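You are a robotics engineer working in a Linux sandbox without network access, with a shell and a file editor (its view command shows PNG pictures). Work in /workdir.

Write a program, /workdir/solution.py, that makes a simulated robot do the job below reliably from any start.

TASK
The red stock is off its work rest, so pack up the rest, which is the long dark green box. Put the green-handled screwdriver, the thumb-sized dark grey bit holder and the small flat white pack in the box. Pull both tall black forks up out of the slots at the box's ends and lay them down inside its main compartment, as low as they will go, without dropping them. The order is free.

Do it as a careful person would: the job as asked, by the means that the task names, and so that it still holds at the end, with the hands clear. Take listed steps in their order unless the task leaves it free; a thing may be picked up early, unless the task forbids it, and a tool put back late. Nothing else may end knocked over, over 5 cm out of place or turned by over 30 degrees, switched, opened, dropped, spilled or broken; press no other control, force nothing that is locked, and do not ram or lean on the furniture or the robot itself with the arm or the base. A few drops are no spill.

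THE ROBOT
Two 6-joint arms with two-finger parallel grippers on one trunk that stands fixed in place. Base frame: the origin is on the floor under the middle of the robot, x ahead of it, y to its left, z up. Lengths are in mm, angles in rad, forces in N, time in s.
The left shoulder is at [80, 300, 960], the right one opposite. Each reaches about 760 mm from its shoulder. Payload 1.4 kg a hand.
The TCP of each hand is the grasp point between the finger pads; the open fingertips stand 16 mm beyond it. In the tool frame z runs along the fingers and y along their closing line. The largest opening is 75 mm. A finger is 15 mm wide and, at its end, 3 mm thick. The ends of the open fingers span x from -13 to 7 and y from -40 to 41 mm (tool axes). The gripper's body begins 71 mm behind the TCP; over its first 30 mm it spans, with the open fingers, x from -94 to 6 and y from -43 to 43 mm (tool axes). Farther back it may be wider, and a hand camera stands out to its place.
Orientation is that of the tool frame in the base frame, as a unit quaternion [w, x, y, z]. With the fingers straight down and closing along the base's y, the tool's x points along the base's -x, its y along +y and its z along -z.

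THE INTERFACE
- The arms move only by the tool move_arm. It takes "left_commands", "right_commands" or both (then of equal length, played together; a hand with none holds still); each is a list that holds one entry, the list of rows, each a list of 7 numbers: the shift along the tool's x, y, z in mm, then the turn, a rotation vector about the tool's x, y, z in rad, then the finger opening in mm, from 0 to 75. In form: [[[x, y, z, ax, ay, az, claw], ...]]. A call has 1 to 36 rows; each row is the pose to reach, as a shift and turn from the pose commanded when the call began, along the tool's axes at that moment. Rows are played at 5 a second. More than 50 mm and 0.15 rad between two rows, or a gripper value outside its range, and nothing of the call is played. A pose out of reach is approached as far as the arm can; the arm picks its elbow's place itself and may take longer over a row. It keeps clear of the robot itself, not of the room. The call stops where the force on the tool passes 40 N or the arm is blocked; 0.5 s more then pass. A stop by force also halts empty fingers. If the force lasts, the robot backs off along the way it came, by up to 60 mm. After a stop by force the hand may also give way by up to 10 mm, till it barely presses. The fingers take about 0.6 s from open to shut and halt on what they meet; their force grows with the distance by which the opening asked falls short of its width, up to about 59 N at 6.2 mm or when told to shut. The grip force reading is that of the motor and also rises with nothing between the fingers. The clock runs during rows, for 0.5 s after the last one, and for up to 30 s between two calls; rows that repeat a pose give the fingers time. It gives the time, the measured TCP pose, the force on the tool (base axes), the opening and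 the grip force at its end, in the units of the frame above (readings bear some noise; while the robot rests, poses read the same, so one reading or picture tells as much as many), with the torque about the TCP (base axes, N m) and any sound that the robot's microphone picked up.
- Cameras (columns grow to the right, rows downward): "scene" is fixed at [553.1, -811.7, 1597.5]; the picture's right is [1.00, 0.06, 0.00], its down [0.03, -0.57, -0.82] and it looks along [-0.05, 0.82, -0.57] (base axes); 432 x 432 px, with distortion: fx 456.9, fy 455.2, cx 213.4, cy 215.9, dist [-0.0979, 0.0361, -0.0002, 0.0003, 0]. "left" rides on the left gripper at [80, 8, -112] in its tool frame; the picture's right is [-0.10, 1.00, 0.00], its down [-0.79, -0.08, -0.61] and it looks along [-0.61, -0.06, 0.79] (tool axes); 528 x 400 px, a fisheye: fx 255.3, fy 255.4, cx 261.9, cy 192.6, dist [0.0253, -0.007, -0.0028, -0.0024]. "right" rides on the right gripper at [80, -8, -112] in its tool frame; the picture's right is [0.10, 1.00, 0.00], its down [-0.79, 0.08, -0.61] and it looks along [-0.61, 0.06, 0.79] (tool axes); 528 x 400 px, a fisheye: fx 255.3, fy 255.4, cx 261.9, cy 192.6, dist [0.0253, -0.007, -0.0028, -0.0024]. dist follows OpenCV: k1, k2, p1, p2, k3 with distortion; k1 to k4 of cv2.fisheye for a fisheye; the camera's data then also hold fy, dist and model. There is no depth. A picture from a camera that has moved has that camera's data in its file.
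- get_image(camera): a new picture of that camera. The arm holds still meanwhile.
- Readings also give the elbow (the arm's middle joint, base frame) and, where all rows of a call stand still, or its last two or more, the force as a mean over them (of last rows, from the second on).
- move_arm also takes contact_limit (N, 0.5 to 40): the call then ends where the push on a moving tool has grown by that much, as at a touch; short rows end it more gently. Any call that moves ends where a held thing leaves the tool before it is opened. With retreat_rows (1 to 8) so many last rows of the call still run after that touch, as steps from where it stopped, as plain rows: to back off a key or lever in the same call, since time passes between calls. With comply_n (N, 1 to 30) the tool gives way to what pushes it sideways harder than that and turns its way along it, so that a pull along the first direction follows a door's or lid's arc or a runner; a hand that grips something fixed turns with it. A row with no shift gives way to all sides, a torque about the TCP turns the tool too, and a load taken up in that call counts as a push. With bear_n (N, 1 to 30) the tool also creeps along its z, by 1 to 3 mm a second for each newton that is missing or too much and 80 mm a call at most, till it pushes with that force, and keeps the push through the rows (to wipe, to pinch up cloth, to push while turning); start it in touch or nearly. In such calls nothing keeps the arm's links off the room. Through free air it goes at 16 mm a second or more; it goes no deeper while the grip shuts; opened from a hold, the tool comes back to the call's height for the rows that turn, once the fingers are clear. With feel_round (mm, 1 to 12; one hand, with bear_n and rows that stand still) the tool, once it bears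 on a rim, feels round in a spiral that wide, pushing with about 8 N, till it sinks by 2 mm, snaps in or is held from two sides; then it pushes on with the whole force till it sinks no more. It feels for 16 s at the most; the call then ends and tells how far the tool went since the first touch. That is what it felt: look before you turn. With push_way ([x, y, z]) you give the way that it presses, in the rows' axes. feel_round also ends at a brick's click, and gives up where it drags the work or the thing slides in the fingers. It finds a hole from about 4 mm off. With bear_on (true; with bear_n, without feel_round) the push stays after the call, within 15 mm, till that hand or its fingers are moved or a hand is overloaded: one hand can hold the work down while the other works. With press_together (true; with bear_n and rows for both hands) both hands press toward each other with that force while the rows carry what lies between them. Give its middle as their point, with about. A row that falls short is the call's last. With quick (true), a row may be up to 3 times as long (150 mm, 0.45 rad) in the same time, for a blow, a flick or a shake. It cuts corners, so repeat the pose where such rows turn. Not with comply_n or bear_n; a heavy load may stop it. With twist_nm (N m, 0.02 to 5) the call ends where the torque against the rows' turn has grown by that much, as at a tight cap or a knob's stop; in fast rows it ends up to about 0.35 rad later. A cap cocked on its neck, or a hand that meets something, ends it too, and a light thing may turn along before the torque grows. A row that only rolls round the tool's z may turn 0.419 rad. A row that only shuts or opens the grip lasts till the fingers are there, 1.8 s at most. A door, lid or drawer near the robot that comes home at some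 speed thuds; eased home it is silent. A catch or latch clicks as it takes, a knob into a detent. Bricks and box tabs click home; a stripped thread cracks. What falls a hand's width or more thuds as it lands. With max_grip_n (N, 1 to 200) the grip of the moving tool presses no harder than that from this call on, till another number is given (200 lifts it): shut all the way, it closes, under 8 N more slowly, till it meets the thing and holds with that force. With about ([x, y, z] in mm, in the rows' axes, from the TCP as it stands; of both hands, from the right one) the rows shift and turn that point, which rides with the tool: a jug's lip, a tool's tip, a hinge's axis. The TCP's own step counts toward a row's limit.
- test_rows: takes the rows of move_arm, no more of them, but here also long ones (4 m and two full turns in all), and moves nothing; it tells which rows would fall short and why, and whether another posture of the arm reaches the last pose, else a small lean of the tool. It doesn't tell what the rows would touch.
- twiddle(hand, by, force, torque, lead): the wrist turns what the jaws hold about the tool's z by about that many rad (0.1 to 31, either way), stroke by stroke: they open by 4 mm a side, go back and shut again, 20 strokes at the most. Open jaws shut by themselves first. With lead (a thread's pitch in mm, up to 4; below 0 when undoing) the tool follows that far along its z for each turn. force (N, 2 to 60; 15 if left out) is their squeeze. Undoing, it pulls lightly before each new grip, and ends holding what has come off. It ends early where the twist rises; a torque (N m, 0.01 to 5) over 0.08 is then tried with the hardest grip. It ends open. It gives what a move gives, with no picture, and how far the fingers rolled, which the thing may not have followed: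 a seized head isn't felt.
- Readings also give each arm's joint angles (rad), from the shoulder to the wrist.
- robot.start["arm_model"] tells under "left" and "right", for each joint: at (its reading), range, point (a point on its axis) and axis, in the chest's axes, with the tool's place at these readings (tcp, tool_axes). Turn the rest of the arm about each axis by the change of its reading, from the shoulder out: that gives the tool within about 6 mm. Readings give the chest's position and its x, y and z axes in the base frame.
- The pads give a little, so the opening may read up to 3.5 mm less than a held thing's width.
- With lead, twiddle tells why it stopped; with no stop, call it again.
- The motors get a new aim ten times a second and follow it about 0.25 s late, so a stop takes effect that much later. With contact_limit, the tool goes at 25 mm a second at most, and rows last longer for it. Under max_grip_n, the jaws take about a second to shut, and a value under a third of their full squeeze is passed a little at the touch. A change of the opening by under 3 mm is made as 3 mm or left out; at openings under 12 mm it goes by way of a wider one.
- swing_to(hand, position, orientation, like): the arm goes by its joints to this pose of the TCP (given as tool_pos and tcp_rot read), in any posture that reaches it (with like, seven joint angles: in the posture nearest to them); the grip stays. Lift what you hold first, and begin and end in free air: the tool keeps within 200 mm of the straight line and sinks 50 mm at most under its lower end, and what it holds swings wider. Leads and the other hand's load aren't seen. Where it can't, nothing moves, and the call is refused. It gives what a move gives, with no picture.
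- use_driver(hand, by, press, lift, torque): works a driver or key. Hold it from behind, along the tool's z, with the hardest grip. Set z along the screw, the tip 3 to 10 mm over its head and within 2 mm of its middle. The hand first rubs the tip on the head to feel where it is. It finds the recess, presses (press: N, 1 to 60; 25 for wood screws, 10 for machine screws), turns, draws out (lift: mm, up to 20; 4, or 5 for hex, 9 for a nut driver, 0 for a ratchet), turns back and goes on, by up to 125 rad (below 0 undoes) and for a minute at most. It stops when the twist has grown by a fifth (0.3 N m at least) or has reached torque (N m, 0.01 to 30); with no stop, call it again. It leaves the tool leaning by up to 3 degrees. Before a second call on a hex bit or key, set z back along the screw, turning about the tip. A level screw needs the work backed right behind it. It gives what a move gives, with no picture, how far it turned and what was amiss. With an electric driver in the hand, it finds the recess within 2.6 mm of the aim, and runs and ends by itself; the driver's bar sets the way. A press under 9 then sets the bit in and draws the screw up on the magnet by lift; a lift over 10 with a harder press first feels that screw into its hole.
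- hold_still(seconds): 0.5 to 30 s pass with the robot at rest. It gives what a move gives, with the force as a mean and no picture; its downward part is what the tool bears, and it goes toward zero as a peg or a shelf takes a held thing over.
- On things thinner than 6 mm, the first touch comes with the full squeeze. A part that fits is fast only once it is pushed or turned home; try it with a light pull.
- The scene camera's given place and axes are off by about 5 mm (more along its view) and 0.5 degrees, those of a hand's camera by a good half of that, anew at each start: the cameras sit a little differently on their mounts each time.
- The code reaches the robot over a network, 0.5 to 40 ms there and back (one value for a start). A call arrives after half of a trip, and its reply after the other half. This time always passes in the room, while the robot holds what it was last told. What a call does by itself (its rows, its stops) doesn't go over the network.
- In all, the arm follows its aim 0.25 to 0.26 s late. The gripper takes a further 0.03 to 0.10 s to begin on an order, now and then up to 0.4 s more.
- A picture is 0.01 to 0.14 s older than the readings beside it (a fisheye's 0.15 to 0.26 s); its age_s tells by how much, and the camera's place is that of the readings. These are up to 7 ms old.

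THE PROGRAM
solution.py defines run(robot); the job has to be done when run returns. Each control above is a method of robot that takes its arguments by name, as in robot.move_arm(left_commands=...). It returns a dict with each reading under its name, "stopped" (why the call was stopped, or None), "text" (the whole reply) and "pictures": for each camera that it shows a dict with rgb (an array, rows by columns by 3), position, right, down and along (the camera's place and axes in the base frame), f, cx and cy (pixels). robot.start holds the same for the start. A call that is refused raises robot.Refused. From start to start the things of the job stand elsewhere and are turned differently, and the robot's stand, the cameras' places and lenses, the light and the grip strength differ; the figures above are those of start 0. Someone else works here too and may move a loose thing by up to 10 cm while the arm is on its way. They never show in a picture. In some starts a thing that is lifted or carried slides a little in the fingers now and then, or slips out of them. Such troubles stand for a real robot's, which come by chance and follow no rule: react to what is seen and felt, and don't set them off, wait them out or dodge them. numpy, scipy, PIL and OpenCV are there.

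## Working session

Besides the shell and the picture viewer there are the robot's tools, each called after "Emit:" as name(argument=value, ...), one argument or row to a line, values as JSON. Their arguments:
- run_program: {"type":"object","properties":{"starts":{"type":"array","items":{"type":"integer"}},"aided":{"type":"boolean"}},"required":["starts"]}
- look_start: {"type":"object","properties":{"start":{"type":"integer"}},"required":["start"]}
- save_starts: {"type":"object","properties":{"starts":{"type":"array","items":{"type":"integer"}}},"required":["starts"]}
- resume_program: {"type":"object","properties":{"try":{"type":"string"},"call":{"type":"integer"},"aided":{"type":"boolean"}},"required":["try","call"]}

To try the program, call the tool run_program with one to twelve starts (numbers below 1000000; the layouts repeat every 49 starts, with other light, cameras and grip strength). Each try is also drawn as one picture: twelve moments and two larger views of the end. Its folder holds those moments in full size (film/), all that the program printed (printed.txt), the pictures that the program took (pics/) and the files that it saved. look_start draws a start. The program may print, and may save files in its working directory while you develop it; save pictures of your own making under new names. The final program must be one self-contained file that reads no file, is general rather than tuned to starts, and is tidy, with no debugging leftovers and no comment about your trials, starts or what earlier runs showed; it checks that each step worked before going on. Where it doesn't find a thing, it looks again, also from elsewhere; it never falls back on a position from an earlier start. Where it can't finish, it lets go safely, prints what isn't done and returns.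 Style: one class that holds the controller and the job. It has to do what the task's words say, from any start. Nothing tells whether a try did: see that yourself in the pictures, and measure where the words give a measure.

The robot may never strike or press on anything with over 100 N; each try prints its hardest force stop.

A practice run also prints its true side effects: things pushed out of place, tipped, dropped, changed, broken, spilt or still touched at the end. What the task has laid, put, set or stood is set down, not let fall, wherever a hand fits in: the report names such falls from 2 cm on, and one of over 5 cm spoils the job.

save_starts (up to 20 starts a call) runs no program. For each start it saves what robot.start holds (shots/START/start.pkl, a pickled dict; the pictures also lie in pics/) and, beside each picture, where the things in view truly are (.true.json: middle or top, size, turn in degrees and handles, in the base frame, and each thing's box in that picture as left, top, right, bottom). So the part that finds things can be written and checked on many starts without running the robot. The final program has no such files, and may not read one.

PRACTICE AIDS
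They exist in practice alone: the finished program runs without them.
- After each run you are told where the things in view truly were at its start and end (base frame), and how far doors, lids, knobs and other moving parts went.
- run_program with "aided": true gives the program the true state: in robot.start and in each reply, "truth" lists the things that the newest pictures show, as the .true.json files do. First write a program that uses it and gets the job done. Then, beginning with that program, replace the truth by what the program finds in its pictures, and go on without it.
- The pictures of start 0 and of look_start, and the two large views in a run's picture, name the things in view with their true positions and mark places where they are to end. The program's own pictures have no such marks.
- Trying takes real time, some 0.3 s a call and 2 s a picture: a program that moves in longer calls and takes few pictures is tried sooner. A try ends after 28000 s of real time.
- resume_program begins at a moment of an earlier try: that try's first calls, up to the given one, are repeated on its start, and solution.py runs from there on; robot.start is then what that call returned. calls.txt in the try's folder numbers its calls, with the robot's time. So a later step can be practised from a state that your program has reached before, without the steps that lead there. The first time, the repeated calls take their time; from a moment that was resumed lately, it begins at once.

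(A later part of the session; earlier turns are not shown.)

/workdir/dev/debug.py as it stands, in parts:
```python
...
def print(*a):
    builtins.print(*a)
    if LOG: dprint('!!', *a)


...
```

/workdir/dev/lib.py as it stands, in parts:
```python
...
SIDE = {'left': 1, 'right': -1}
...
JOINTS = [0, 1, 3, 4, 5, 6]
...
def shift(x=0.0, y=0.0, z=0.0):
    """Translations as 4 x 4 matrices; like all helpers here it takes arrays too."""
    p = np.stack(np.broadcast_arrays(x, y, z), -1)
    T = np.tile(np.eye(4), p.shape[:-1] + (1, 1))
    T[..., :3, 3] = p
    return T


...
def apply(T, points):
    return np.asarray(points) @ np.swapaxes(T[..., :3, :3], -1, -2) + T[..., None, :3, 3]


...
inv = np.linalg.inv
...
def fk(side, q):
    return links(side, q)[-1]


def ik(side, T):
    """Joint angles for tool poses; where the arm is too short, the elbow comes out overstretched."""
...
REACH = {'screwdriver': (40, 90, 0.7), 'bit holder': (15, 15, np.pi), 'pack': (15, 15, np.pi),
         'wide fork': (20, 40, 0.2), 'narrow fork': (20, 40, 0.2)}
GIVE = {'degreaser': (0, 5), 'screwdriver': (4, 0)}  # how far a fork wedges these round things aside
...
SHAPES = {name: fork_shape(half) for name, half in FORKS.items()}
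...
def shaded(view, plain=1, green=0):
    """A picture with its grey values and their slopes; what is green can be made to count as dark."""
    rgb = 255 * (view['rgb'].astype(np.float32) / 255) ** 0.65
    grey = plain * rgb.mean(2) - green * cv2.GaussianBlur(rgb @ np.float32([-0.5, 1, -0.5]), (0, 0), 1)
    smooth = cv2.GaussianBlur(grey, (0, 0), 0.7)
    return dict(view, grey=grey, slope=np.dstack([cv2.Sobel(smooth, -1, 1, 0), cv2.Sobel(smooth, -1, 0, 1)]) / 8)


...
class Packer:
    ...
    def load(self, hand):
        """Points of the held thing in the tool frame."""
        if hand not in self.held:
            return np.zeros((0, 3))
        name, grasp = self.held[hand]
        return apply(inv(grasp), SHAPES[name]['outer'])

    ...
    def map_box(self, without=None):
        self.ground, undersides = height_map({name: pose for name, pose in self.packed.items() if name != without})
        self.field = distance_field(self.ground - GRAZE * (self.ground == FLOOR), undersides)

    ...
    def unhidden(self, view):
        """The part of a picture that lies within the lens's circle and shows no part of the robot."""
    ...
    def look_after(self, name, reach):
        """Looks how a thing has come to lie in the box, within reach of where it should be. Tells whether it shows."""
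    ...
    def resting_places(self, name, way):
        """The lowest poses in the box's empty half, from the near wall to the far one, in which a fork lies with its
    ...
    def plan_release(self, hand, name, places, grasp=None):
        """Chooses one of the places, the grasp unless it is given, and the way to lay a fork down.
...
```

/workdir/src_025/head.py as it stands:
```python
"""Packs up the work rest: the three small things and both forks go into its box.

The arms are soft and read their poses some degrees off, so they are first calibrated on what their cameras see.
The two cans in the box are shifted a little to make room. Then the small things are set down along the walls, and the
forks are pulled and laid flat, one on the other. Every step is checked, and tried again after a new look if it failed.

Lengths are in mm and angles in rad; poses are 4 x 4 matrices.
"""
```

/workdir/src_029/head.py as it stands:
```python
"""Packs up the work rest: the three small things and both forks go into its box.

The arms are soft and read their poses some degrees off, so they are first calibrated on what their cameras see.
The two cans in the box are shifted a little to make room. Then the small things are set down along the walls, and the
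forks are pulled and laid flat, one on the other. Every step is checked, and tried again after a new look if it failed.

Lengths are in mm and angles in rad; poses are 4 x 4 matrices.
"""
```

```bash
cd /workdir; cat > dev/t63.py <<'E'
"""replay: poses of degreaser and screwdriver from an unaided run's pictures, with the calibration of the debug repeat; then the wide fork's plans"""
import sys, pickle, json, copy
from PIL import Image
exec(open('/workdir/dev/lib.py').read())
np.set_printoptions(precision=1, suppress=True, linewidth=220)
class P(Packer):
    def note(self, name, *v):
        if name in ('release','look after'): print('  #', name, *v)
def state_before(folder, word):
    x=pickle.load(open(folder+'/log.pkl','rb')); n=pickle.load(open(folder+'/notes.pkl','rb'))
    i=[e[0] for e in n['release'] if e[1]==word][0]
    class R: start=x[i][2] if 'time' in x[i][2] else x[i][3]['last']
    p=P(R); p.__dict__.update(copy.deepcopy(x[i+1][3]['own'])); p.state=x[i][3]['last']; p.map_box()
    return p,x
def view_of(p,x,f,hand):
    ref=next(r['pictures'][hand] for n,a,r,o in x if n=='get_image' and a['camera']==hand)
    o=next(o for n,a,r,o in x if n=='get_image' and a['camera']==hand)
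    def M(v):
        T=shift(*v['position']); T[:3,:3]=Rotation.from_matrix(np.c_[v['right'],v['down'],v['along']]).as_matrix(); return T
    mount=inv(fk(SIDE[hand],np.array(o['last'][hand+'_joint angles'])[JOINTS]))@M(ref)
    v=json.load(open(f+'.json')); v['rgb']=np.array(Image.open(f+'.png').convert('RGB'))
    q=ik(SIDE[hand],M(v)@inv(mount)); keep=p.state
    p.state=dict(keep); a=np.zeros(7); a[JOINTS]=q; p.state[hand+'_joint angles']=a; p.state[hand+'_grip_width']=v.get('w',40)
    v.update(camera=hand,q=q,mount=mount); v=shaded(dict(v,mask=p.unhidden(v))); p.state=keep
    return v
if __name__=='__main__':
    s=sys.argv[1]; p,x=state_before('/workdir/runs/030_start'+s,'wide fork')
    for name,pics,reach in (('degreaser',sys.argv[2].split(','),(15,30,.4)),('screwdriver',sys.argv[3].split(','),REACH['screwdriver'])):
        vs=[view_of(p,x,'/workdir/runs/029_start%s/pics/%s_left'%(s,k),'left') for k in pics]
        it=iter(vs+vs); p.vantage=lambda *a,**k: next(it)
        print(name,'repeat:',p.packed[name][:3,3],p.packed[name][:3,2])
        if name=='screwdriver' and len(sys.argv)>4: p.packed[name]=shift(*p.packed[name][:3,3]+[-20,float(sys.argv[4]),0])@shift(*-p.packed[name][:3,3])@p.packed[name]
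        p.look_after(name,reach)
    print('short',-apply(p.packed['degreaser'], SHAPES['degreaser']['dense'])[:, 1].min())
    for way in (1,-1):
        places=p.resting_places('wide fork',way)
        print(way,[(int(T[0,3]+100*T[0,2]),int(T[2,3]+100*T[2,2]),int(c)) for T,c in zip(*places)])
        for hand in SIDE: p.plan_release(hand,'wide fork',places)
E
python3 dev/t63.py 865305 221 297,301 -40; python3 dev/t63.py 819656 188 267,270
```

```text
degreaser repeat: [16.2 37.3 38. ] [ 1.   0.2 -0. ]
  # look after degreaser 0.7121212121212122 [15.4 36.5 38. ] [1.  0.2 0. ]
screwdriver repeat: [ 88.8 -85.8  24.5] [ 0.1  1.  -0. ]
  # look after screwdriver 0.4 [ 84.1 -50.9  24.5] [0.2 1.  0. ]
  # look after screwdriver 0.48333333333333334 [ 82.9 -53.   24.5] [ 0.3  1.  -0. ]
short 3.961004828469754
1 [(0, 24, 25), (5, 34, 33), (10, 36, 37), (14, 36, 39), (20, 37, 40), (25, 37, 40), (29, 38, 41), (35, 39, 42), (40, 40, 43), (45, 41, 48)]
  # release wide fork left 1.0 -96.18582180660164 [  0.3 149.7  33.9  13.5  41.8  19.2 -19.2  18.4 -13.2] [[   0.  -120.    24.5]]
  # release wide fork right 1.0 -104.02589659485326 [ 8.7 43.8 30.7  4.4 40.4  6.1  4.  16.3  4.2] [[  40.  -117.5   40.6]]
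-1 [(0, 24, 27), (5, 34, 34), (10, 36, 38), (15, 37, 39), (20, 37, 39), (25, 37, 40), (30, 38, 40), (35, 39, 40), (40, 40, 42), (45, 41, 47)]
  # release wide fork left -1.0 -408.0298406498421 [  2.1 127.   42.   -5.5  38.9  24.4 -17.   20.4 -22.8] [[  10.  -102.5   36.1]]
  # release wide fork right -1.0 -91.52265249908113 [ 7.8 97.1 25.1 -0.2 42.   4.   8.8 21.1  8.9] [[  35.  -107.5   39.5]]
degreaser repeat: [19.8 32.5 38. ] [-1.  -0.3 -0. ]
  # look after degreaser 0.7741935483870968 [27.1 15.3 38. ] [-1.  -0.1  0. ]
screwdriver repeat: [ 93.1 -85.7  24.5] [ 0.  1. -0.]
  # look after screwdriver 0.16666666666666666 [ 89.4 -47.9  24.5] [0. 1. 0.]
  # look after screwdriver 0.20689655172413793 [ 89.8 -47.9  24.5] [ 0.  1. -0.]
short 17.51974999530153
1 [(0, 42, 48), (4, 42, 49), (9, 41, 52), (15, 46, 54), (20, 42, 53), (25, 46, 54), (30, 47, 55), (35, 47, 59), (40, 47, 65), (45, 47, 72)]
  # release wide fork left 1.0 -115.03197112100379 [  1.8 151.7  35.2  19.3  35.3   8.7 -22.3  22.2 -11. ] [[   5.  -122.5   42.5]]
  # release wide fork right 1.0 -134.96236047353025 [  5.4 105.8  29.9  -2.8  23.7  12.4  11.   17.5   9.5] [[  25.  -117.5   46.9]]
-1 [(0, 45, 50), (5, 45, 50), (10, 41, 49), (15, 24, 39), (20, 24, 35), (25, 34, 37), (30, 35, 41), (35, 37, 41), (40, 37, 40), (45, 37, 48)]
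  # release wide fork left -1.0 -543.0004396182617 [  7.9 123.6  42.   -2.4  49.3   4.2 -12.1   5.8 -17.2] [[  35.  -115.    37.6]]
  # release wide fork right -1.0 -91.0293838146746 [ 8.5 97.  38.3  5.1 41.2  4.   1.8 16.7  1.4] [[  40.  -115.    37.7]]
```

```bash
cd /workdir
for n in "oil can" degreaser; do echo $n; grep -h "# refind $n" runs/02[1346]*/debug.txt runs/030*/debug.txt | sed 's/.*\(can\|degreaser\) //; s/[][]/ /g' | awk '{printf "(%.2f %.0f %.0f) ", $1,$2,$3} END {print ""}'; done; grep -n "GIVE" src/*.py
```

```text
oil can
(0.54 -2 0) (0.48 -2 -0) (0.59 -0 3) (0.62 -0 3) (0.53 -2 -2) (0.45 -2 2) (0.57 -1 1) (0.75 -2 0) (0.65 -5 -1) (0.47 -0 1) (0.63 -0 -2) (0.43 -1 -1) (0.47 -2 -2) (0.54 -2 -1) (0.50 -1 1) (0.81 -2 -1) (0.43 0 1) (0.55 -1 3) (0.74 -4 4) (0.60 -4 1) (0.56 -1 1) (0.50 -4 1) (0.48 0 1) (0.52 1 1) 
degreaser
(0.52 5 -1) (0.38 -1 -1) (0.41 2 -1) (0.70 2 -4) (0.76 -0 0) (0.74 1 -2) (0.74 -1 2) (0.73 4 7) (0.70 4 7) (0.70 -3 -3) (0.64 1 -2) (0.53 0 -4) (0.00 6 -8) (0.15 0 -8) (0.24 -0 -7) (0.90 -1 -0) (0.00 -7 -15) (0.00 -7 -15) (0.00 -7 -15) (0.00 -7 -15) (0.61 -4 0) (0.38 -1 0) (0.67 10 -1) (0.59 12 2) (0.56 11 2) (0.52 11 2) (0.85 4 4) (0.67 4 3) (0.74 2 -1) (0.88 -0 -3) (0.93 2 -2) (0.83 -10 4) (0.42 -4 -6) (0.38 -6 2) (0.44 2 1) (0.33 17 0) (0.70 2 -7) (0.59 0 -6) (0.50 15 -3) (0.61 2 -2) (0.61 -1 1) (0.61 -0 -1) (0.73 -1 -1) (0.73 0 2) (0.67 1 2) (0.79 1 3) (0.65 -3 -3) (0.68 1 3) (0.83 -1 2) (0.83 -2 3) (0.89 2 -3) (0.50 -0 2) (0.64 0 -4) (0.55 -0 -5) (0.71 -1 -6) (0.68 -1 -3) (0.77 -0 -3) (0.72 2 6) (0.93 2 3) (0.83 1 0) (0.73 1 -2) (0.55 2 -2) (0.74 2 4) (0.52 -0 2) (0.33 -0 -4) (0.67 -2 -4) (0.58 0 -2) (0.42 16 -3) (0.44 10 1) (0.58 -1 -3) (0.61 1 -6) (0.58 1 -8) (0.82 2 4) (0.86 -0 4) (0.72 1 2) (0.83 -0 4) (0.82 -2 1) (0.81 -1 -2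) (0.81 0 -2) (0.41 2 0) (0.42 -0 5) (0.39 1 1) 
src/forks.py:8:        ground, _ = height_map({thing: shift(*GIVE.get(thing, [0])) @ pose for thing, pose in self.packed.items()})
src/model.py:92:GIVE = {'degreaser': (0, 5), 'screwdriver': (4, 0)}  # how far a fork wedges these round things aside
```

```bash
cd /workdir && md5sum solution.py dev/final_029.py && ls && wc -l src/* solution.py && cat build.sh
```

```text
aa7d7de4bdcd29020608784cb9b1f8c2  solution.py
aa7d7de4bdcd29020608784cb9b1f8c2  dev/final_029.py
__pycache__
build.sh
debug.txt
dev
pics
runs
shots
solution.py
src
src_021
src_022
src_024
src_025
src_029
start0
view
   153 src/base.py
    99 src/cans.py
   268 src/ctrl.py
   212 src/edges.py
   197 src/forks.py
    80 src/hands.py
     8 src/head.py
    99 src/items.py
    82 src/job.py
   143 src/model.py
     4 src/run.py
   292 src/see.py
  1611 solution.py
  3248 total
#!/bin/bash
# ./build.sh [dev/expN.py]: without an argument builds the final program (logging lines stripped)
cd /workdir
cat src/{base,model,edges,ctrl,see,hands,cans,forks,items,job}.py > dev/lib.py
cat src/head.py dev/lib.py src/run.py | grep -v -E '^ *(self\.(note|where|peek)\(|def (note|where|peek)\()' | python3 -c "
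import sys,re
s=sys.stdin.read(); sys.stdout.write(re.sub(r'\n\n\n+(?= )','\n\n',s))" > dev/final.py
if [ -n "$1" ]; then cat dev/lib.py dev/debug.py $1 > solution.py; else cp dev/final.py solution.py; fi
```

```bash
cd /workdir && cat src/cans.py && cat src/model.py
```

```text
    # Making room

    def best_tool(self, poses, score, low, high):
        """The hand that does best, and the tool's pose for it."""
        found = {hand: search(lambda X: score(hand, X), low, high, 240, 30) for hand in SIDE}
        hand = max(found, key=lambda hand: found[hand][1])
        self.note('tool', hand, found[hand][1], found[hand][0])
        if found[hand][1] < -60:
            raise RuntimeError('no hand gets to it')
        self.park(OTHER[hand])
        return hand, poses(found[hand][0][None])[0]

    def draw_can(self, name, distance):
        """Grips a can and draws it along the floor, base first."""
        pose = self.box @ self.packed[name]
        place = pose @ shift(z=-distance)
        attitude, heading = shift(*-pose[:3, 3]) @ pose, np.arctan2(pose[1, 2], pose[0, 2])

        def grasps(X):
            flip, along, about, lean, depth = X.T
            tool = turn('z', heading + np.pi * np.floor(flip)) @ turn('x', about) @ turn('y', lean)
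            return shift(z=along) @ inv(attitude) @ tool @ DOWN @ shift(3, 0, -depth)

        def score(hand, X):
            value = fitness(*self.room(hand, np.array([pose, place])[:, None] @ grasps(X), 75.0)).min(0)
            return value - 0.03 * abs(X[:, 1]) - 0.3 * X[:, 4]

        self.map_box(name)
        hand, grasp = self.best_tool(grasps, score, (0, -55, -1, -1, 0), (1.99, 35, 1, 1, 8))
        self.map_box()
        self.take(hand, name, pose, grasp, 75.0, lambda views: self.refind(name, pose, views[0]))
        goal = shift(*(place - pose)[:3, 3]) @ self.pose(hand)
        self.follow(hand, between(self.pose(hand), goal, 6)[1:], give_up=25)
        self.settle(hand, goal)
        self.where('can')
        self.packed[name] = inv(self.box) @ self.release(hand, 75)
        self.map_box()
        self.withdraw(hand)
        self.look_after(name, (15, 25, 0.2))

    def roll_can(self, name, distance, lever):
        """Pushes a can toward the box's left end with the closed fingertips, `lever` of the way to its near end."""
        pose, (half, radius) = self.packed[name], CANS[name][-1]
        frame = self.box @ shift(*pose[:3, 3]) @ turn('z', np.arctan(pose[1, 2] / pose[0, 2]))

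        def touches(X):
            heading, tilt, roll, along, height = X.T
            tool = turn('z', heading) @ turn('y', -tilt) @ DOWN @ turn('z', roll)
            T = shift(along, 0, height) @ tool @ shift(3, 0, -16)
            x, y, z = np.moveaxis(apply(T, np.concatenate(hand_parts(0.0))), -1, 0)
            ahead = np.where((abs(z) < radius) & (abs(x) < half + 8), y + np.sqrt(abs(radius ** 2 - z ** 2)), -radius)
            first = np.arange(len(X)), ahead.argmax(1)
            return shift(y=-ahead[first]) @ T, abs(z[first]) + 0.3 * abs(along + lever * half)

        def score(hand, X):
            T, off = touches(X)
            return fitness(*self.room(hand, frame @ shift(y=[[-10], [distance]]) @ T, 0.0)).min(0) - off

        self.map_box(name)
        low, high = (-2, 0, -2.5, 15 - half, -12), (1.5, 1.2, 2.5, 0, 5)
        hand, touch = self.best_tool(lambda X: touches(X)[0], score, low, high)
        self.map_box()
        self.grip(hand, 0)
        stroke = frame @ shift(y=np.r_[-10, np.linspace(0, distance, 7)]) @ touch
        way = self.approach(hand, stroke[0], 0.0)
        self.check_box([self.look('scene')], 10)
        seen = self.refind(name, self.box @ pose, self.look(hand))
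        way, stroke = (shift(*(seen - self.box @ pose)[:3, 3]) @ path for path in (way, stroke))
        if not self.follow(hand, way[1:]) or self.settle(hand, way[-1]) > 11:
            raise RuntimeError('the hand does not get to it')
        self.follow(hand, stroke[1:], give_up=20)
        self.where('can')
        self.packed[name] = inv(self.box) @ self.pose(hand) @ inv(frame @ touch) @ self.box @ pose
        self.map_box()
        self.withdraw(hand)
        self.grip(hand, 75)

    def make_room(self):
        """Shifts the cans a little toward the box's left end, so that the forks can lie flat beside them."""
        def left(name):
            return CAN_SHIFT - norm((self.packed[name] - self.kept[name])[:2, 3])

        if len(self.kept) < len(CANS) or self.kept['oil can'][1, 2] > -0.8:
            raise RuntimeError('the cans do not lie so that they can be shifted')
        if left('oil can') > 8:
            self.draw_can('oil can', left('oil can'))
        for strokes_left in range(4, -1, -1):
            if not self.look_after('degreaser', (15, 30, 0.4)):
                raise RuntimeError('the degreaser is not to be seen in the box')
            pose, (_, radius) = self.packed['degreaser'], CANS['degreaser'][-1]
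            short = -apply(pose, SHAPES['degreaser']['dense'])[:, 1].min()
            gap = norm(apply(inv(pose) @ self.packed['oil can'], SHAPES['oil can']['outer'])[:, :2]).min() - radius
            turned = np.arccos(abs(pose[:3, 2] @ self.kept['degreaser'][:3, 2]) - 1e-9)
            self.note('room', short, gap, left('degreaser'), turned / DEG)
            distance = min(short + 2, gap, left('degreaser') + 2, 3 + 72 * (CAN_TURN - turned))
            if distance < 6.5 or not strokes_left:
                return
            self.roll_can('degreaser', distance, 0.65 if turned < 14 * DEG else 0.25)


def along(corners, step=10.0, closed=True):
    """Points at even steps along a polygon or polyline."""
    c = np.asarray(corners, float)
    ends = zip(c, np.roll(c, -1, 0) if closed else c[1:])
    return np.concatenate([np.linspace(a, b, int(norm(b - a) / step) + 1, endpoint=False)
                           for a, b in ends] + [c[-1:]] * (not closed))


def rounded(x, y, half_x, half_y, radius):
    """Signed distance from a rectangle with round corners."""
    a, b = abs(x) - half_x + radius, abs(y) - half_y + radius
    return np.hypot(np.maximum(a, 0), np.maximum(b, 0)) + np.minimum(np.maximum(a, b), 0) - radius


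def block_distance(T, half, points):
    x, y, z = (abs(points @ T[:3, k] - T[:3, 3] @ T[:3, k]) - half[k] for k in range(3))
    outside = np.sqrt(np.maximum(x, 0) ** 2 + np.maximum(y, 0) ** 2 + np.maximum(z, 0) ** 2)
    return outside + np.minimum(np.maximum(np.maximum(x, y), z), 0)


# The hand in the tool frame. A finger's y is counted from its pad.
FINGER = np.concatenate([
    along([(7, 0, 16), (-13, 0, 16), (-95, 0, -64), (7, 0, -64)], 14),
    along([(7, 3, 16), (-13, 3, 16), (-95, 26, -64), (7, 26, -64)], 10),
    along([(-8, 3, 16), (-40, 26, -64)], 12, False)])
PALM = np.concatenate([along([(7, 43, z), (-94, 43, z), (-94, -43, z), (7, -43, z)], 18) for z in (-71, -101)])
BALLS = [(3, x, 0, -114, 13) for x in range(0, 70, 16)] + [(3, 85, 0, -117, 21)]
BALLS += [(3, -44, 0, z, 33) for z in (-120, -145, -170)]
BALLS += [(2, 0, 0, 0, 46), (2, 0, 0, -45, 44), (2, 45, 0, -74, 40), (2, 75, 0, -74, 40)]
BALLS += [(1, x, 0, 60, 40) for x in range(20, 220, 40)] + [(0, 0, 0, z, 45) for z in range(60, 290, 50)]
BALLS = np.array(BALLS, float)


def hand_parts(opening):
    """Points of the palm and of the two fingers."""
    half = np.multiply.outer(opening, [0, 0.5, 0])[..., None, :]
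    return [PALM + 0 * half, FINGER + half, (FINGER + half) * [1, -1, 1]]


# The box about the middle of its base: x across, y along it.
FLOOR, LEDGE, RIM = 12.0, 98.0, 115.0


def box_height(x, y):
    inner = rounded(x, y, 98, 258, 22)
    height = np.interp(inner, [0, 18, 27, 27.1], [FLOOR, LEDGE, LEDGE, RIM])
    holder = (abs(x + 5) < 65) & ((y < -240) | (y > 233))
    ribs = (abs(abs(x + 5) - 61) < 4) & ((y < -226) | (y > 195))
    height = np.where(holder | ribs, np.maximum(height, 103), height)
    handles = (abs(x) < 62) & (abs(y) < 310)
    return np.where(rounded(x, y, 133, 292, 50) < 0, height, RIM * handles)


# Half outlines of the forks: across, and up from the foot.
FORK_THICK, FORK_MIDDLE, FORK_WEIGHT, PULL = 25.0, 100.0, 1.3, 80.0
FORKS = {
    'wide fork': [(54, 0), (56, 55), (55, 150), (46, 170), (52, 185), (55, 218), (36, 218), (23, 171), (0, 131)],
    'narrow fork': [(54, 0), (56, 55), (52, 112), (47, 116), (47, 140), (39, 146), (39, 158), (51, 169), (47, 195),
                    (52, 225), (50, 231), (25, 231), (17, 172), (0, 135)]}


def edge_grasp(up, out, dip):
    """The tool's pose in a fork's frame when it reaches in over the near edge and holds the fork by its faces."""
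    return shift(-out, 0, up) @ turn('y', dip - np.pi / 2) @ DOWN


def tilted(pose, way, angle):
    """A lying fork's pose with its near edge raised about its far edge."""
    return pose @ shift(55, way * FORK_THICK / 2) @ turn('z', way * angle) @ shift(-55, -way * FORK_THICK / 2)


# The cans that are kept in the box: radius along their length.
CANS = {'degreaser': [(-62, 26), (62, 26)],
        'oil can': [(-69, 30.5), (46, 30.5), (58, 25), (65, 12), (71, 10), (72, 7), (87, 7)]}
CAN_SHIFT, CAN_TURN = 38.0, 21 * DEG  # the most that a can is moved and turned

# The small things about their middles.
SCREWDRIVER = [(-40, 8), (-36, 11.5), (-15, 12.5), (12, 11), (30, 7.5), (40, 9), (48, 7), (50, 2.5), (102, 2.5)]
BIT_HOLDER = [(-20, 9), (-17, 9.8), (6, 9.8), (11, 7.5), (12, 4.8), (32, 4.8)]
PACK = np.array([18.0, 7.0, 25.0])
# Where each may be held along its length.
ITEMS = {'screwdriver': (-22, 10), 'bit holder': (-8, 5), 'pack': (-17, 17)}
# Where they may go, across and along the box, best first: beside its walls, out of the forks' way.
ANYWHERE = (-85, 45), (-200, 190)
NEAR_WALL = [((-85, -45), (30, 190)), ((-85, -55), (-210, 30))]
ROOMS = {'screwdriver': [((20, 80), (-160, -60)), ANYWHERE], 'bit holder': NEAR_WALL, 'pack': NEAR_WALL}
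# How far from the planned place a thing may come to rest: along itself, sideways and in turn.
REACH = {'screwdriver': (40, 90, 0.7), 'bit holder': (15, 15, np.pi), 'pack': (15, 15, np.pi),
         'wide fork': (20, 40, 0.2), 'narrow fork': (20, 40, 0.2)}
GIVE = {'degreaser': (0, 5), 'screwdriver': (4, 0)}  # how far a fork wedges these round things aside
# The strip of bench between the robot and the box.
STRIP = np.stack(np.meshgrid(np.arange(-320, -60, 3.0), np.arange(-420, 330, 3.0), indexing='ij'), -1)

CELL = 2.5
GRID = np.stack(np.meshgrid(np.arange(-200, 200, CELL), np.arange(-370, 370, CELL), indexing='ij'), -1)
BOX_HEIGHTS = box_height(*np.moveaxis(GRID, -1, 0))
LEVELS = CELL * np.arange(76)
UNDER_RIM = (abs(GRID[..., :1]) > 106 + 0.2 * LEVELS) & (LEVELS < 90)


def distance_field(heights, undersides=0 * BOX_HEIGHTS):
    hollow = (LEVELS >= BOX_HEIGHTS[..., None]) & (LEVELS < undersides[..., None])
    solid = (LEVELS < heights[..., None]) & ~hollow & ~UNDER_RIM
    steps = ndimage.distance_transform_edt(~solid) - ndimage.distance_transform_edt(solid) + solid - 0.5
    return (CELL * steps).astype(np.float32)


def field_distance(field, points):
    cell = (points - [*GRID[0, 0], 0]) / CELL
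    inside = np.clip(cell, 0, np.array(field.shape) - 1)
    d = ndimage.map_coordinates(field, np.moveaxis(inside, -1, 0), order=1)
    return np.hypot(np.maximum(d, 0), CELL * norm(cell - inside)) + np.minimum(d, 0)


def cells(points):
    """Where points of the box frame lie on the grid."""
    index = np.clip(np.round((points[..., :2] - GRID[0, 0]) / CELL), 0, np.array(GRID.shape[:2]) - 1)
    return tuple(np.moveaxis(index.astype(int), -1, 0))


def height_map(things):
    """The heights in and round the box with things lying in it, and those of the things' undersides."""
    heights, undersides = BOX_HEIGHTS.copy(), BOX_HEIGHTS + 200
    for name, pose in things.items():
        points = apply(pose, SHAPES[name]['dense'])
        np.maximum.at(heights, cells(points), points[:, 2])
        np.minimum.at(undersides, cells(points), points[:, 2])
    return heights, undersides


PARKED = np.array([-25, -25, 85, 80, 90, 0]) * DEG
SLOTS = {'wide fork': shift(-2, 253, 50), 'narrow fork': shift(-2, -260, 50)}
PULLS = {'wide fork': 'left', 'narrow fork': 'right'}
POSTURES = np.array([[8, 2, 91, 78, 90, 0], [7, -12, 97, 60, 84, 77], [44, 25, 48, 70, 115, 7],
                     [28, -12, 97, 60, 96, -77], [-29, -10, 94, 48, 38, -17]]) * DEG


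def fitness(clear, slack):
    """Zero for a pose with room to spare and joints well within their range, far below for one that is ruled out."""
    return (2 * np.minimum(clear - 9, 0) + 12 * np.minimum(clear - 4, 0)
            + np.minimum(slack - 5, 0) + 6 * np.minimum(slack - 1, 0))
```

```bash
cd /workdir && cat src/forks.py
```

```text
    # The forks

    def resting_places(self, name, way):
        """The lowest poses in the box's empty half, from the near wall to the far one, in which a fork lies with its
        prongs toward `way` times y; and for each a cost for the height that is likely if it lands a little off."""
        shape, walls = SHAPES[name], distance_field(BOX_HEIGHTS)
        ground, _ = height_map({thing: shift(*GIVE.get(thing, [0])) @ pose for thing, pose in self.packed.items()})
        points = np.r_[shape['outer'], shape['inner']] - [0, 0, FORK_MIDDLE]
        points = points[way * points[:, 1] > 0]
        roll, pitch = np.mgrid[-20:21:2, -18:18.1:1.5].reshape(2, -1) * DEG
        flat = turn('x', -way * np.pi / 2)
        tilts = turn('x', pitch) @ turn('y', roll) @ flat
        rises = np.float32(apply(tilts, points)[..., 2])
        spots = np.stack(np.mgrid[-5:53:CELL, -145:-55:CELL], -1)
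        found = {}
        for yaw in np.arange(-12, 13, 3) * DEG:
            under = np.float32(ground[cells(spots[:, :, None] + apply(turn('z', yaw) @ flat, points)[:, :2])])
            heights = np.array([(under - rise).max(-1) for rise in rises])
            tilt, height = heights.argmin(0), heights.min(0)
            costs = np.sqrt(ndimage.gaussian_filter((height + rises.max(1)[tilt] / 2) ** 2, 1.4)) + 20 * abs(yaw)
            for i in range(2, len(spots) - 2, 2):
                j = costs[i].argmin()
                pose = shift(*spots[i, j], height[i, j]) @ turn('z', yaw) @ tilts[tilt[i, j]] @ shift(z=-FORK_MIDDLE)
                swept = apply(shift(z=8) @ tilted(pose, way, np.arange(0, 40, 12) * DEG), shape['outer'])
                cost = costs[i, j] + 2 * max(3 - field_distance(walls, swept).min(), 0)
                if cost < found.get(i, (np.inf,))[0]:
                    found[i] = cost, pose
        return [np.array([found[i][k] for i in sorted(found)]) for k in (1, 0)]

    def grasp_fitness(self, hand, name, grasps):
        """Whether the pads lie well on a fork, near its middle, the palm clears it, and it can be pulled like that."""
        shape = SHAPES[name]
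        pads = apply(grasps, [[-3, 0, 10], [-3, 0, -5]])[:, :, None, ::2]
        inset, inner = (norm(pads - shape[part][:, ::2]).min(-1) for part in ('outer', 'inner'))
        value = 2 * np.minimum((inset * np.sign(9 - inner)).min(1) - 12, 0)
        value += 4 * np.minimum(-70 - apply(grasps, PALM)[..., 0].max(1), 0) - abs(grasps[:, 2, 3] - FORK_MIDDLE) / 30
        if name in self.standing and hand == PULLS[name]:
            taking = self.box @ self.standing[name] @ grasps
            stages = np.array([taking @ shift(z=-40), taking, shift(z=PULL) @ taking])
            value += fitness(*self.room(hand, stages, 60.0, skip=[name])).min(0)
        return value

    def plan_release(self, hand, name, places, grasp=None):
        """Chooses one of the places, the grasp unless it is given, and the way to lay a fork down.

        No hand fits over a flat fork that far out. So its far edge is set down first; then the jaws open and
        the near edge rides down the lower finger, which goes as deep as the wall allows."""
        rests, costs = places
        way, half = np.sign(rests[0, 1, 2]), np.array(FORKS[name], float)
        flank = half[:half[:, 1].argmax() + 1]

        def poses(X):
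            which, up, out, dip, first, last = X[:, :6].T
            rest = self.box @ shift(y=4 * self.snags[name]) @ rests[which.astype(int)]
            held = edge_grasp(up, out, dip) if grasp is None else grasp + 0 * rest
            touch = tilted(rest, way, first) @ held
            crossing = held[:, 2, 3] - (held[:, 0, 3] + 54) * held[:, 2, 2] / held[:, 0, 2]
            edge = shift(-np.interp(crossing, flank[:, 1], flank[:, 0]), way * FORK_THICK / 2, crossing)
            free = from_twist(np.c_[0 * X[:, :3], X[:, 6:]]) @ touch
            free[:, :3, 3] = (tilted(rest, way, last) @ edge)[:, :3, 3]
            return held, touch, free @ shift(3, -way * 37.5, -16)

        def score(X):
            held, touch, free = poses(X)
            stages = np.array([shift(z=20) @ touch, touch, between(touch, free, 3)[1], free, free @ shift(z=-15)])
            openings = np.array([25, 25, 50, 75, 75])[:, None]
            value = fitness(*self.room(hand, stages, openings, skip=[name])).min(0)
            value += self.grasp_fitness(hand, name, held) if grasp is None else 0
            first, last = X[:, 4:6].T / DEG
            value -= first / 10 + last + 1.5 * np.maximum(last - 12, 0) + 3 * norm(X[:, 6:])
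            return value - 2 * costs[X[:, 0].astype(int)]

        low = [0, 40, 22, -30 * DEG, 15 * DEG, 4 * DEG] + [-0.4] * 3
        high = [len(rests) - 0.01, 160, 42, 45 * DEG, 65 * DEG, 50 * DEG] + [0.4] * 3
        X, value = search(score, low, high, 240, 36)
        held, touch, free = (T[0] for T in poses(X[None]))
        self.note('release', name, hand, way, value, X * np.r_[1, 1, 1, [1 / DEG] * 6], apply(rests[int(X[0])], [[0, 0, 100]]))
        return {'rest': rests[int(X[0])], 'grasp': held, 'touch': touch, 'free': free, 'value': value}

    def in_slot(self, name):
        """Whether a fork shows in its slot."""
        self.standing[name], y = SLOTS[name], SLOTS[name][1, 3]
        edges = moved(SLOTS[name], SHAPES[name]['edges'])
        view = self.vantage(PULLS[name], (-240, y, 180), (0, y, 190))
        _, share = self.fit([view], self.box, edges[edges[:, 0, 2] > RIM], (3, 3, 2, 0, 0, 0.005))
        self.note('back in slot', share)
        return share > 0.25

    def pull(self, hand, name, grasp):
        """Takes a fork by its near edge and draws it straight up out of its slot."""
        def locate(views):
            self.check_box(views)
            box, _ = self.fit(views, self.box, self.rest_edges(), (3, 3, 2, 0, 0, 0.005))
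            self.note('slot', _, to_twist(inv(self.box) @ box))
            return box @ self.standing[name]

        self.take(hand, name, self.box @ self.standing[name], grasp, 60.0, locate)
        start = self.pose(hand)
        for _ in range(20):
            risen = self.pose(hand)[2, 3] - start[2, 3]
            if risen > PULL - 6:
                del self.standing[name]
                return
            self.follow(hand, [shift(z=min(risen + 14, PULL)) @ start])
        raise RuntimeError('it does not come out of its slot')

    def locate_held(self, hand, views):
        """Measures how a fork sits in the fingers, and tells how far that is from what was thought."""
        name, grasp = self.held[hand]
        edges = moved(inv(grasp), SHAPES[name]['edges'])
        pose, _ = self.fit(views, self.pose(hand), edges, (4, 1, 4, 0.01, 0.1, 0.01))
        self.note('held', _, to_twist(inv(self.pose(hand)) @ pose) * np.r_[1, 1, 1, [1 / DEG] * 3])
        self.held[hand] = name, grasp @ inv(pose) @ self.pose(hand)
        return self.miss(hand, pose)

    def hand_over(self, giver, grasp):
        """Passes a fork to the other hand, which takes it by its other edge."""
        taker, (name, given) = OTHER[giver], self.held[giver]
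        flip = turn('z', np.pi)

        def poses(X):
            return (self.box @ shift(*X[:, :3].T) @ turn('z', X[:, 3] - SIDE[giver] * np.pi / 2) @ turn('y', X[:, 4])
                    @ turn('x', X[:, 5]) @ shift(z=-FORK_MIDDLE))

        def score(X):
            value, arms = -norm(X[:, :3] - [-40, 0, 150]) / 20, []
            for hand, T, load in ((giver, poses(X) @ given, self.load(giver)), (taker, poses(X) @ flip @ grasp, None)):
                clear, slack = self.room(hand, np.array([T, T @ shift(z=-60)]), 75.0, load)
                value += fitness(clear - 25, slack - 8).min(0)
                arms.append(self.balls(hand, ik(SIDE[hand], T)))
            apart = norm(arms[0][:, :, None] - arms[1][:, None]) - BALLS[:, 4] - BALLS[:, 4:]
            return value + np.minimum(apart.min((1, 2)) - 40, 0)

        X, _ = search(score, (-260, -250, 130, -1, -1, -2), (40, 250, 350, 1, 1, 2), 240, 30)
        self.note('hand over', _, X * np.r_[1, 1, 1, [1 / DEG] * 3])
        meeting = poses(X[None])[0] @ given
        self.go(giver, meeting)
        self.settle(giver, meeting, 4)
        pose = self.pose(giver) @ inv(given) @ flip
        self.blocks[name] = bounds(name, pose)

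        def locate(views):
            seen, _ = self.fit(views[:1], pose, SHAPES[name]['edges'], (4, 4, 4, 0.02, 0.02, 0.02))
            self.note('offered', _, to_twist(inv(pose) @ seen) * np.r_[1, 1, 1, [1 / DEG] * 3])
            return seen

        self.take(taker, name, pose, grasp, 75.0, locate)
        del self.held[giver]
        for hand in (taker, giver):
            self.play(hand, self.pose(hand)[None])
        self.grip(giver, 75)
        self.follow(giver, self.pose(giver) @ shift(z=[-20, -40, -60, -80]), give_up=40)
        self.blocks[name] = bounds(name, self.pose(taker) @ inv(grasp))
        self.park(giver)
        del self.blocks[name]

    def pack_fork(self, name):
        ways = [self.resting_places(name, way) for way in (1, -1)]
        ways = [places for places in ways if places[1].min() < min(costs.min() for _, costs in ways) + 20]

        def best(hand, grasp=None):
            plans = [self.plan_release(hand, name, places, grasp) for places in ways]
            return max(plans, key=lambda plan: plan['value'])

        if name not in self.standing and not self.holder(name):
            raise RuntimeError('it has fallen where it cannot be taken up')
        hand, hopeless = self.holder(name) or PULLS[name], -400
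        other = best(OTHER[hand])
        if name in self.standing:
            self.park(OTHER[hand])
            plan = best(hand)
            grasp = plan['grasp']
            if max(plan['value'], other['value']) < hopeless:
                raise RuntimeError('no hand can lay it in the box')
            if plan['value'] < other['value'] - 14:
                X, _ = search(lambda X: self.grasp_fitness(hand, name, edge_grasp(*X.T)), (60, 30, 0), (160, 42, 0.6))
                grasp = edge_grasp(*X)
            self.pull(hand, name, grasp)
        self.locate_held(hand, [self.look(hand), self.look('scene')])
        plan = best(hand, self.held[hand][1])
        if plan['value'] < other['value'] - 22:
            self.hand_over(hand, other['grasp'])
            hand = OTHER[hand]
            self.locate_held(hand, [self.look(hand), self.look('scene')])
            plan = best(hand, self.held[hand][1])
        if plan['value'] < hopeless:
            raise RuntimeError('no hand can lay it in the box')
        self.lower(hand, plan['touch'], 22)
        self.where('fork')
        del self.held[hand]
        self.follow(hand, between(self.pose(hand), plan['free'], 7)[1:], 75, give_up=25)
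        self.settle(hand, plan['free'], 4)
        self.follow(hand, plan['free'] @ shift(z=[-8, -16]))
        self.packed[name] = plan['rest']
        self.map_box()
        self.withdraw(hand)
```

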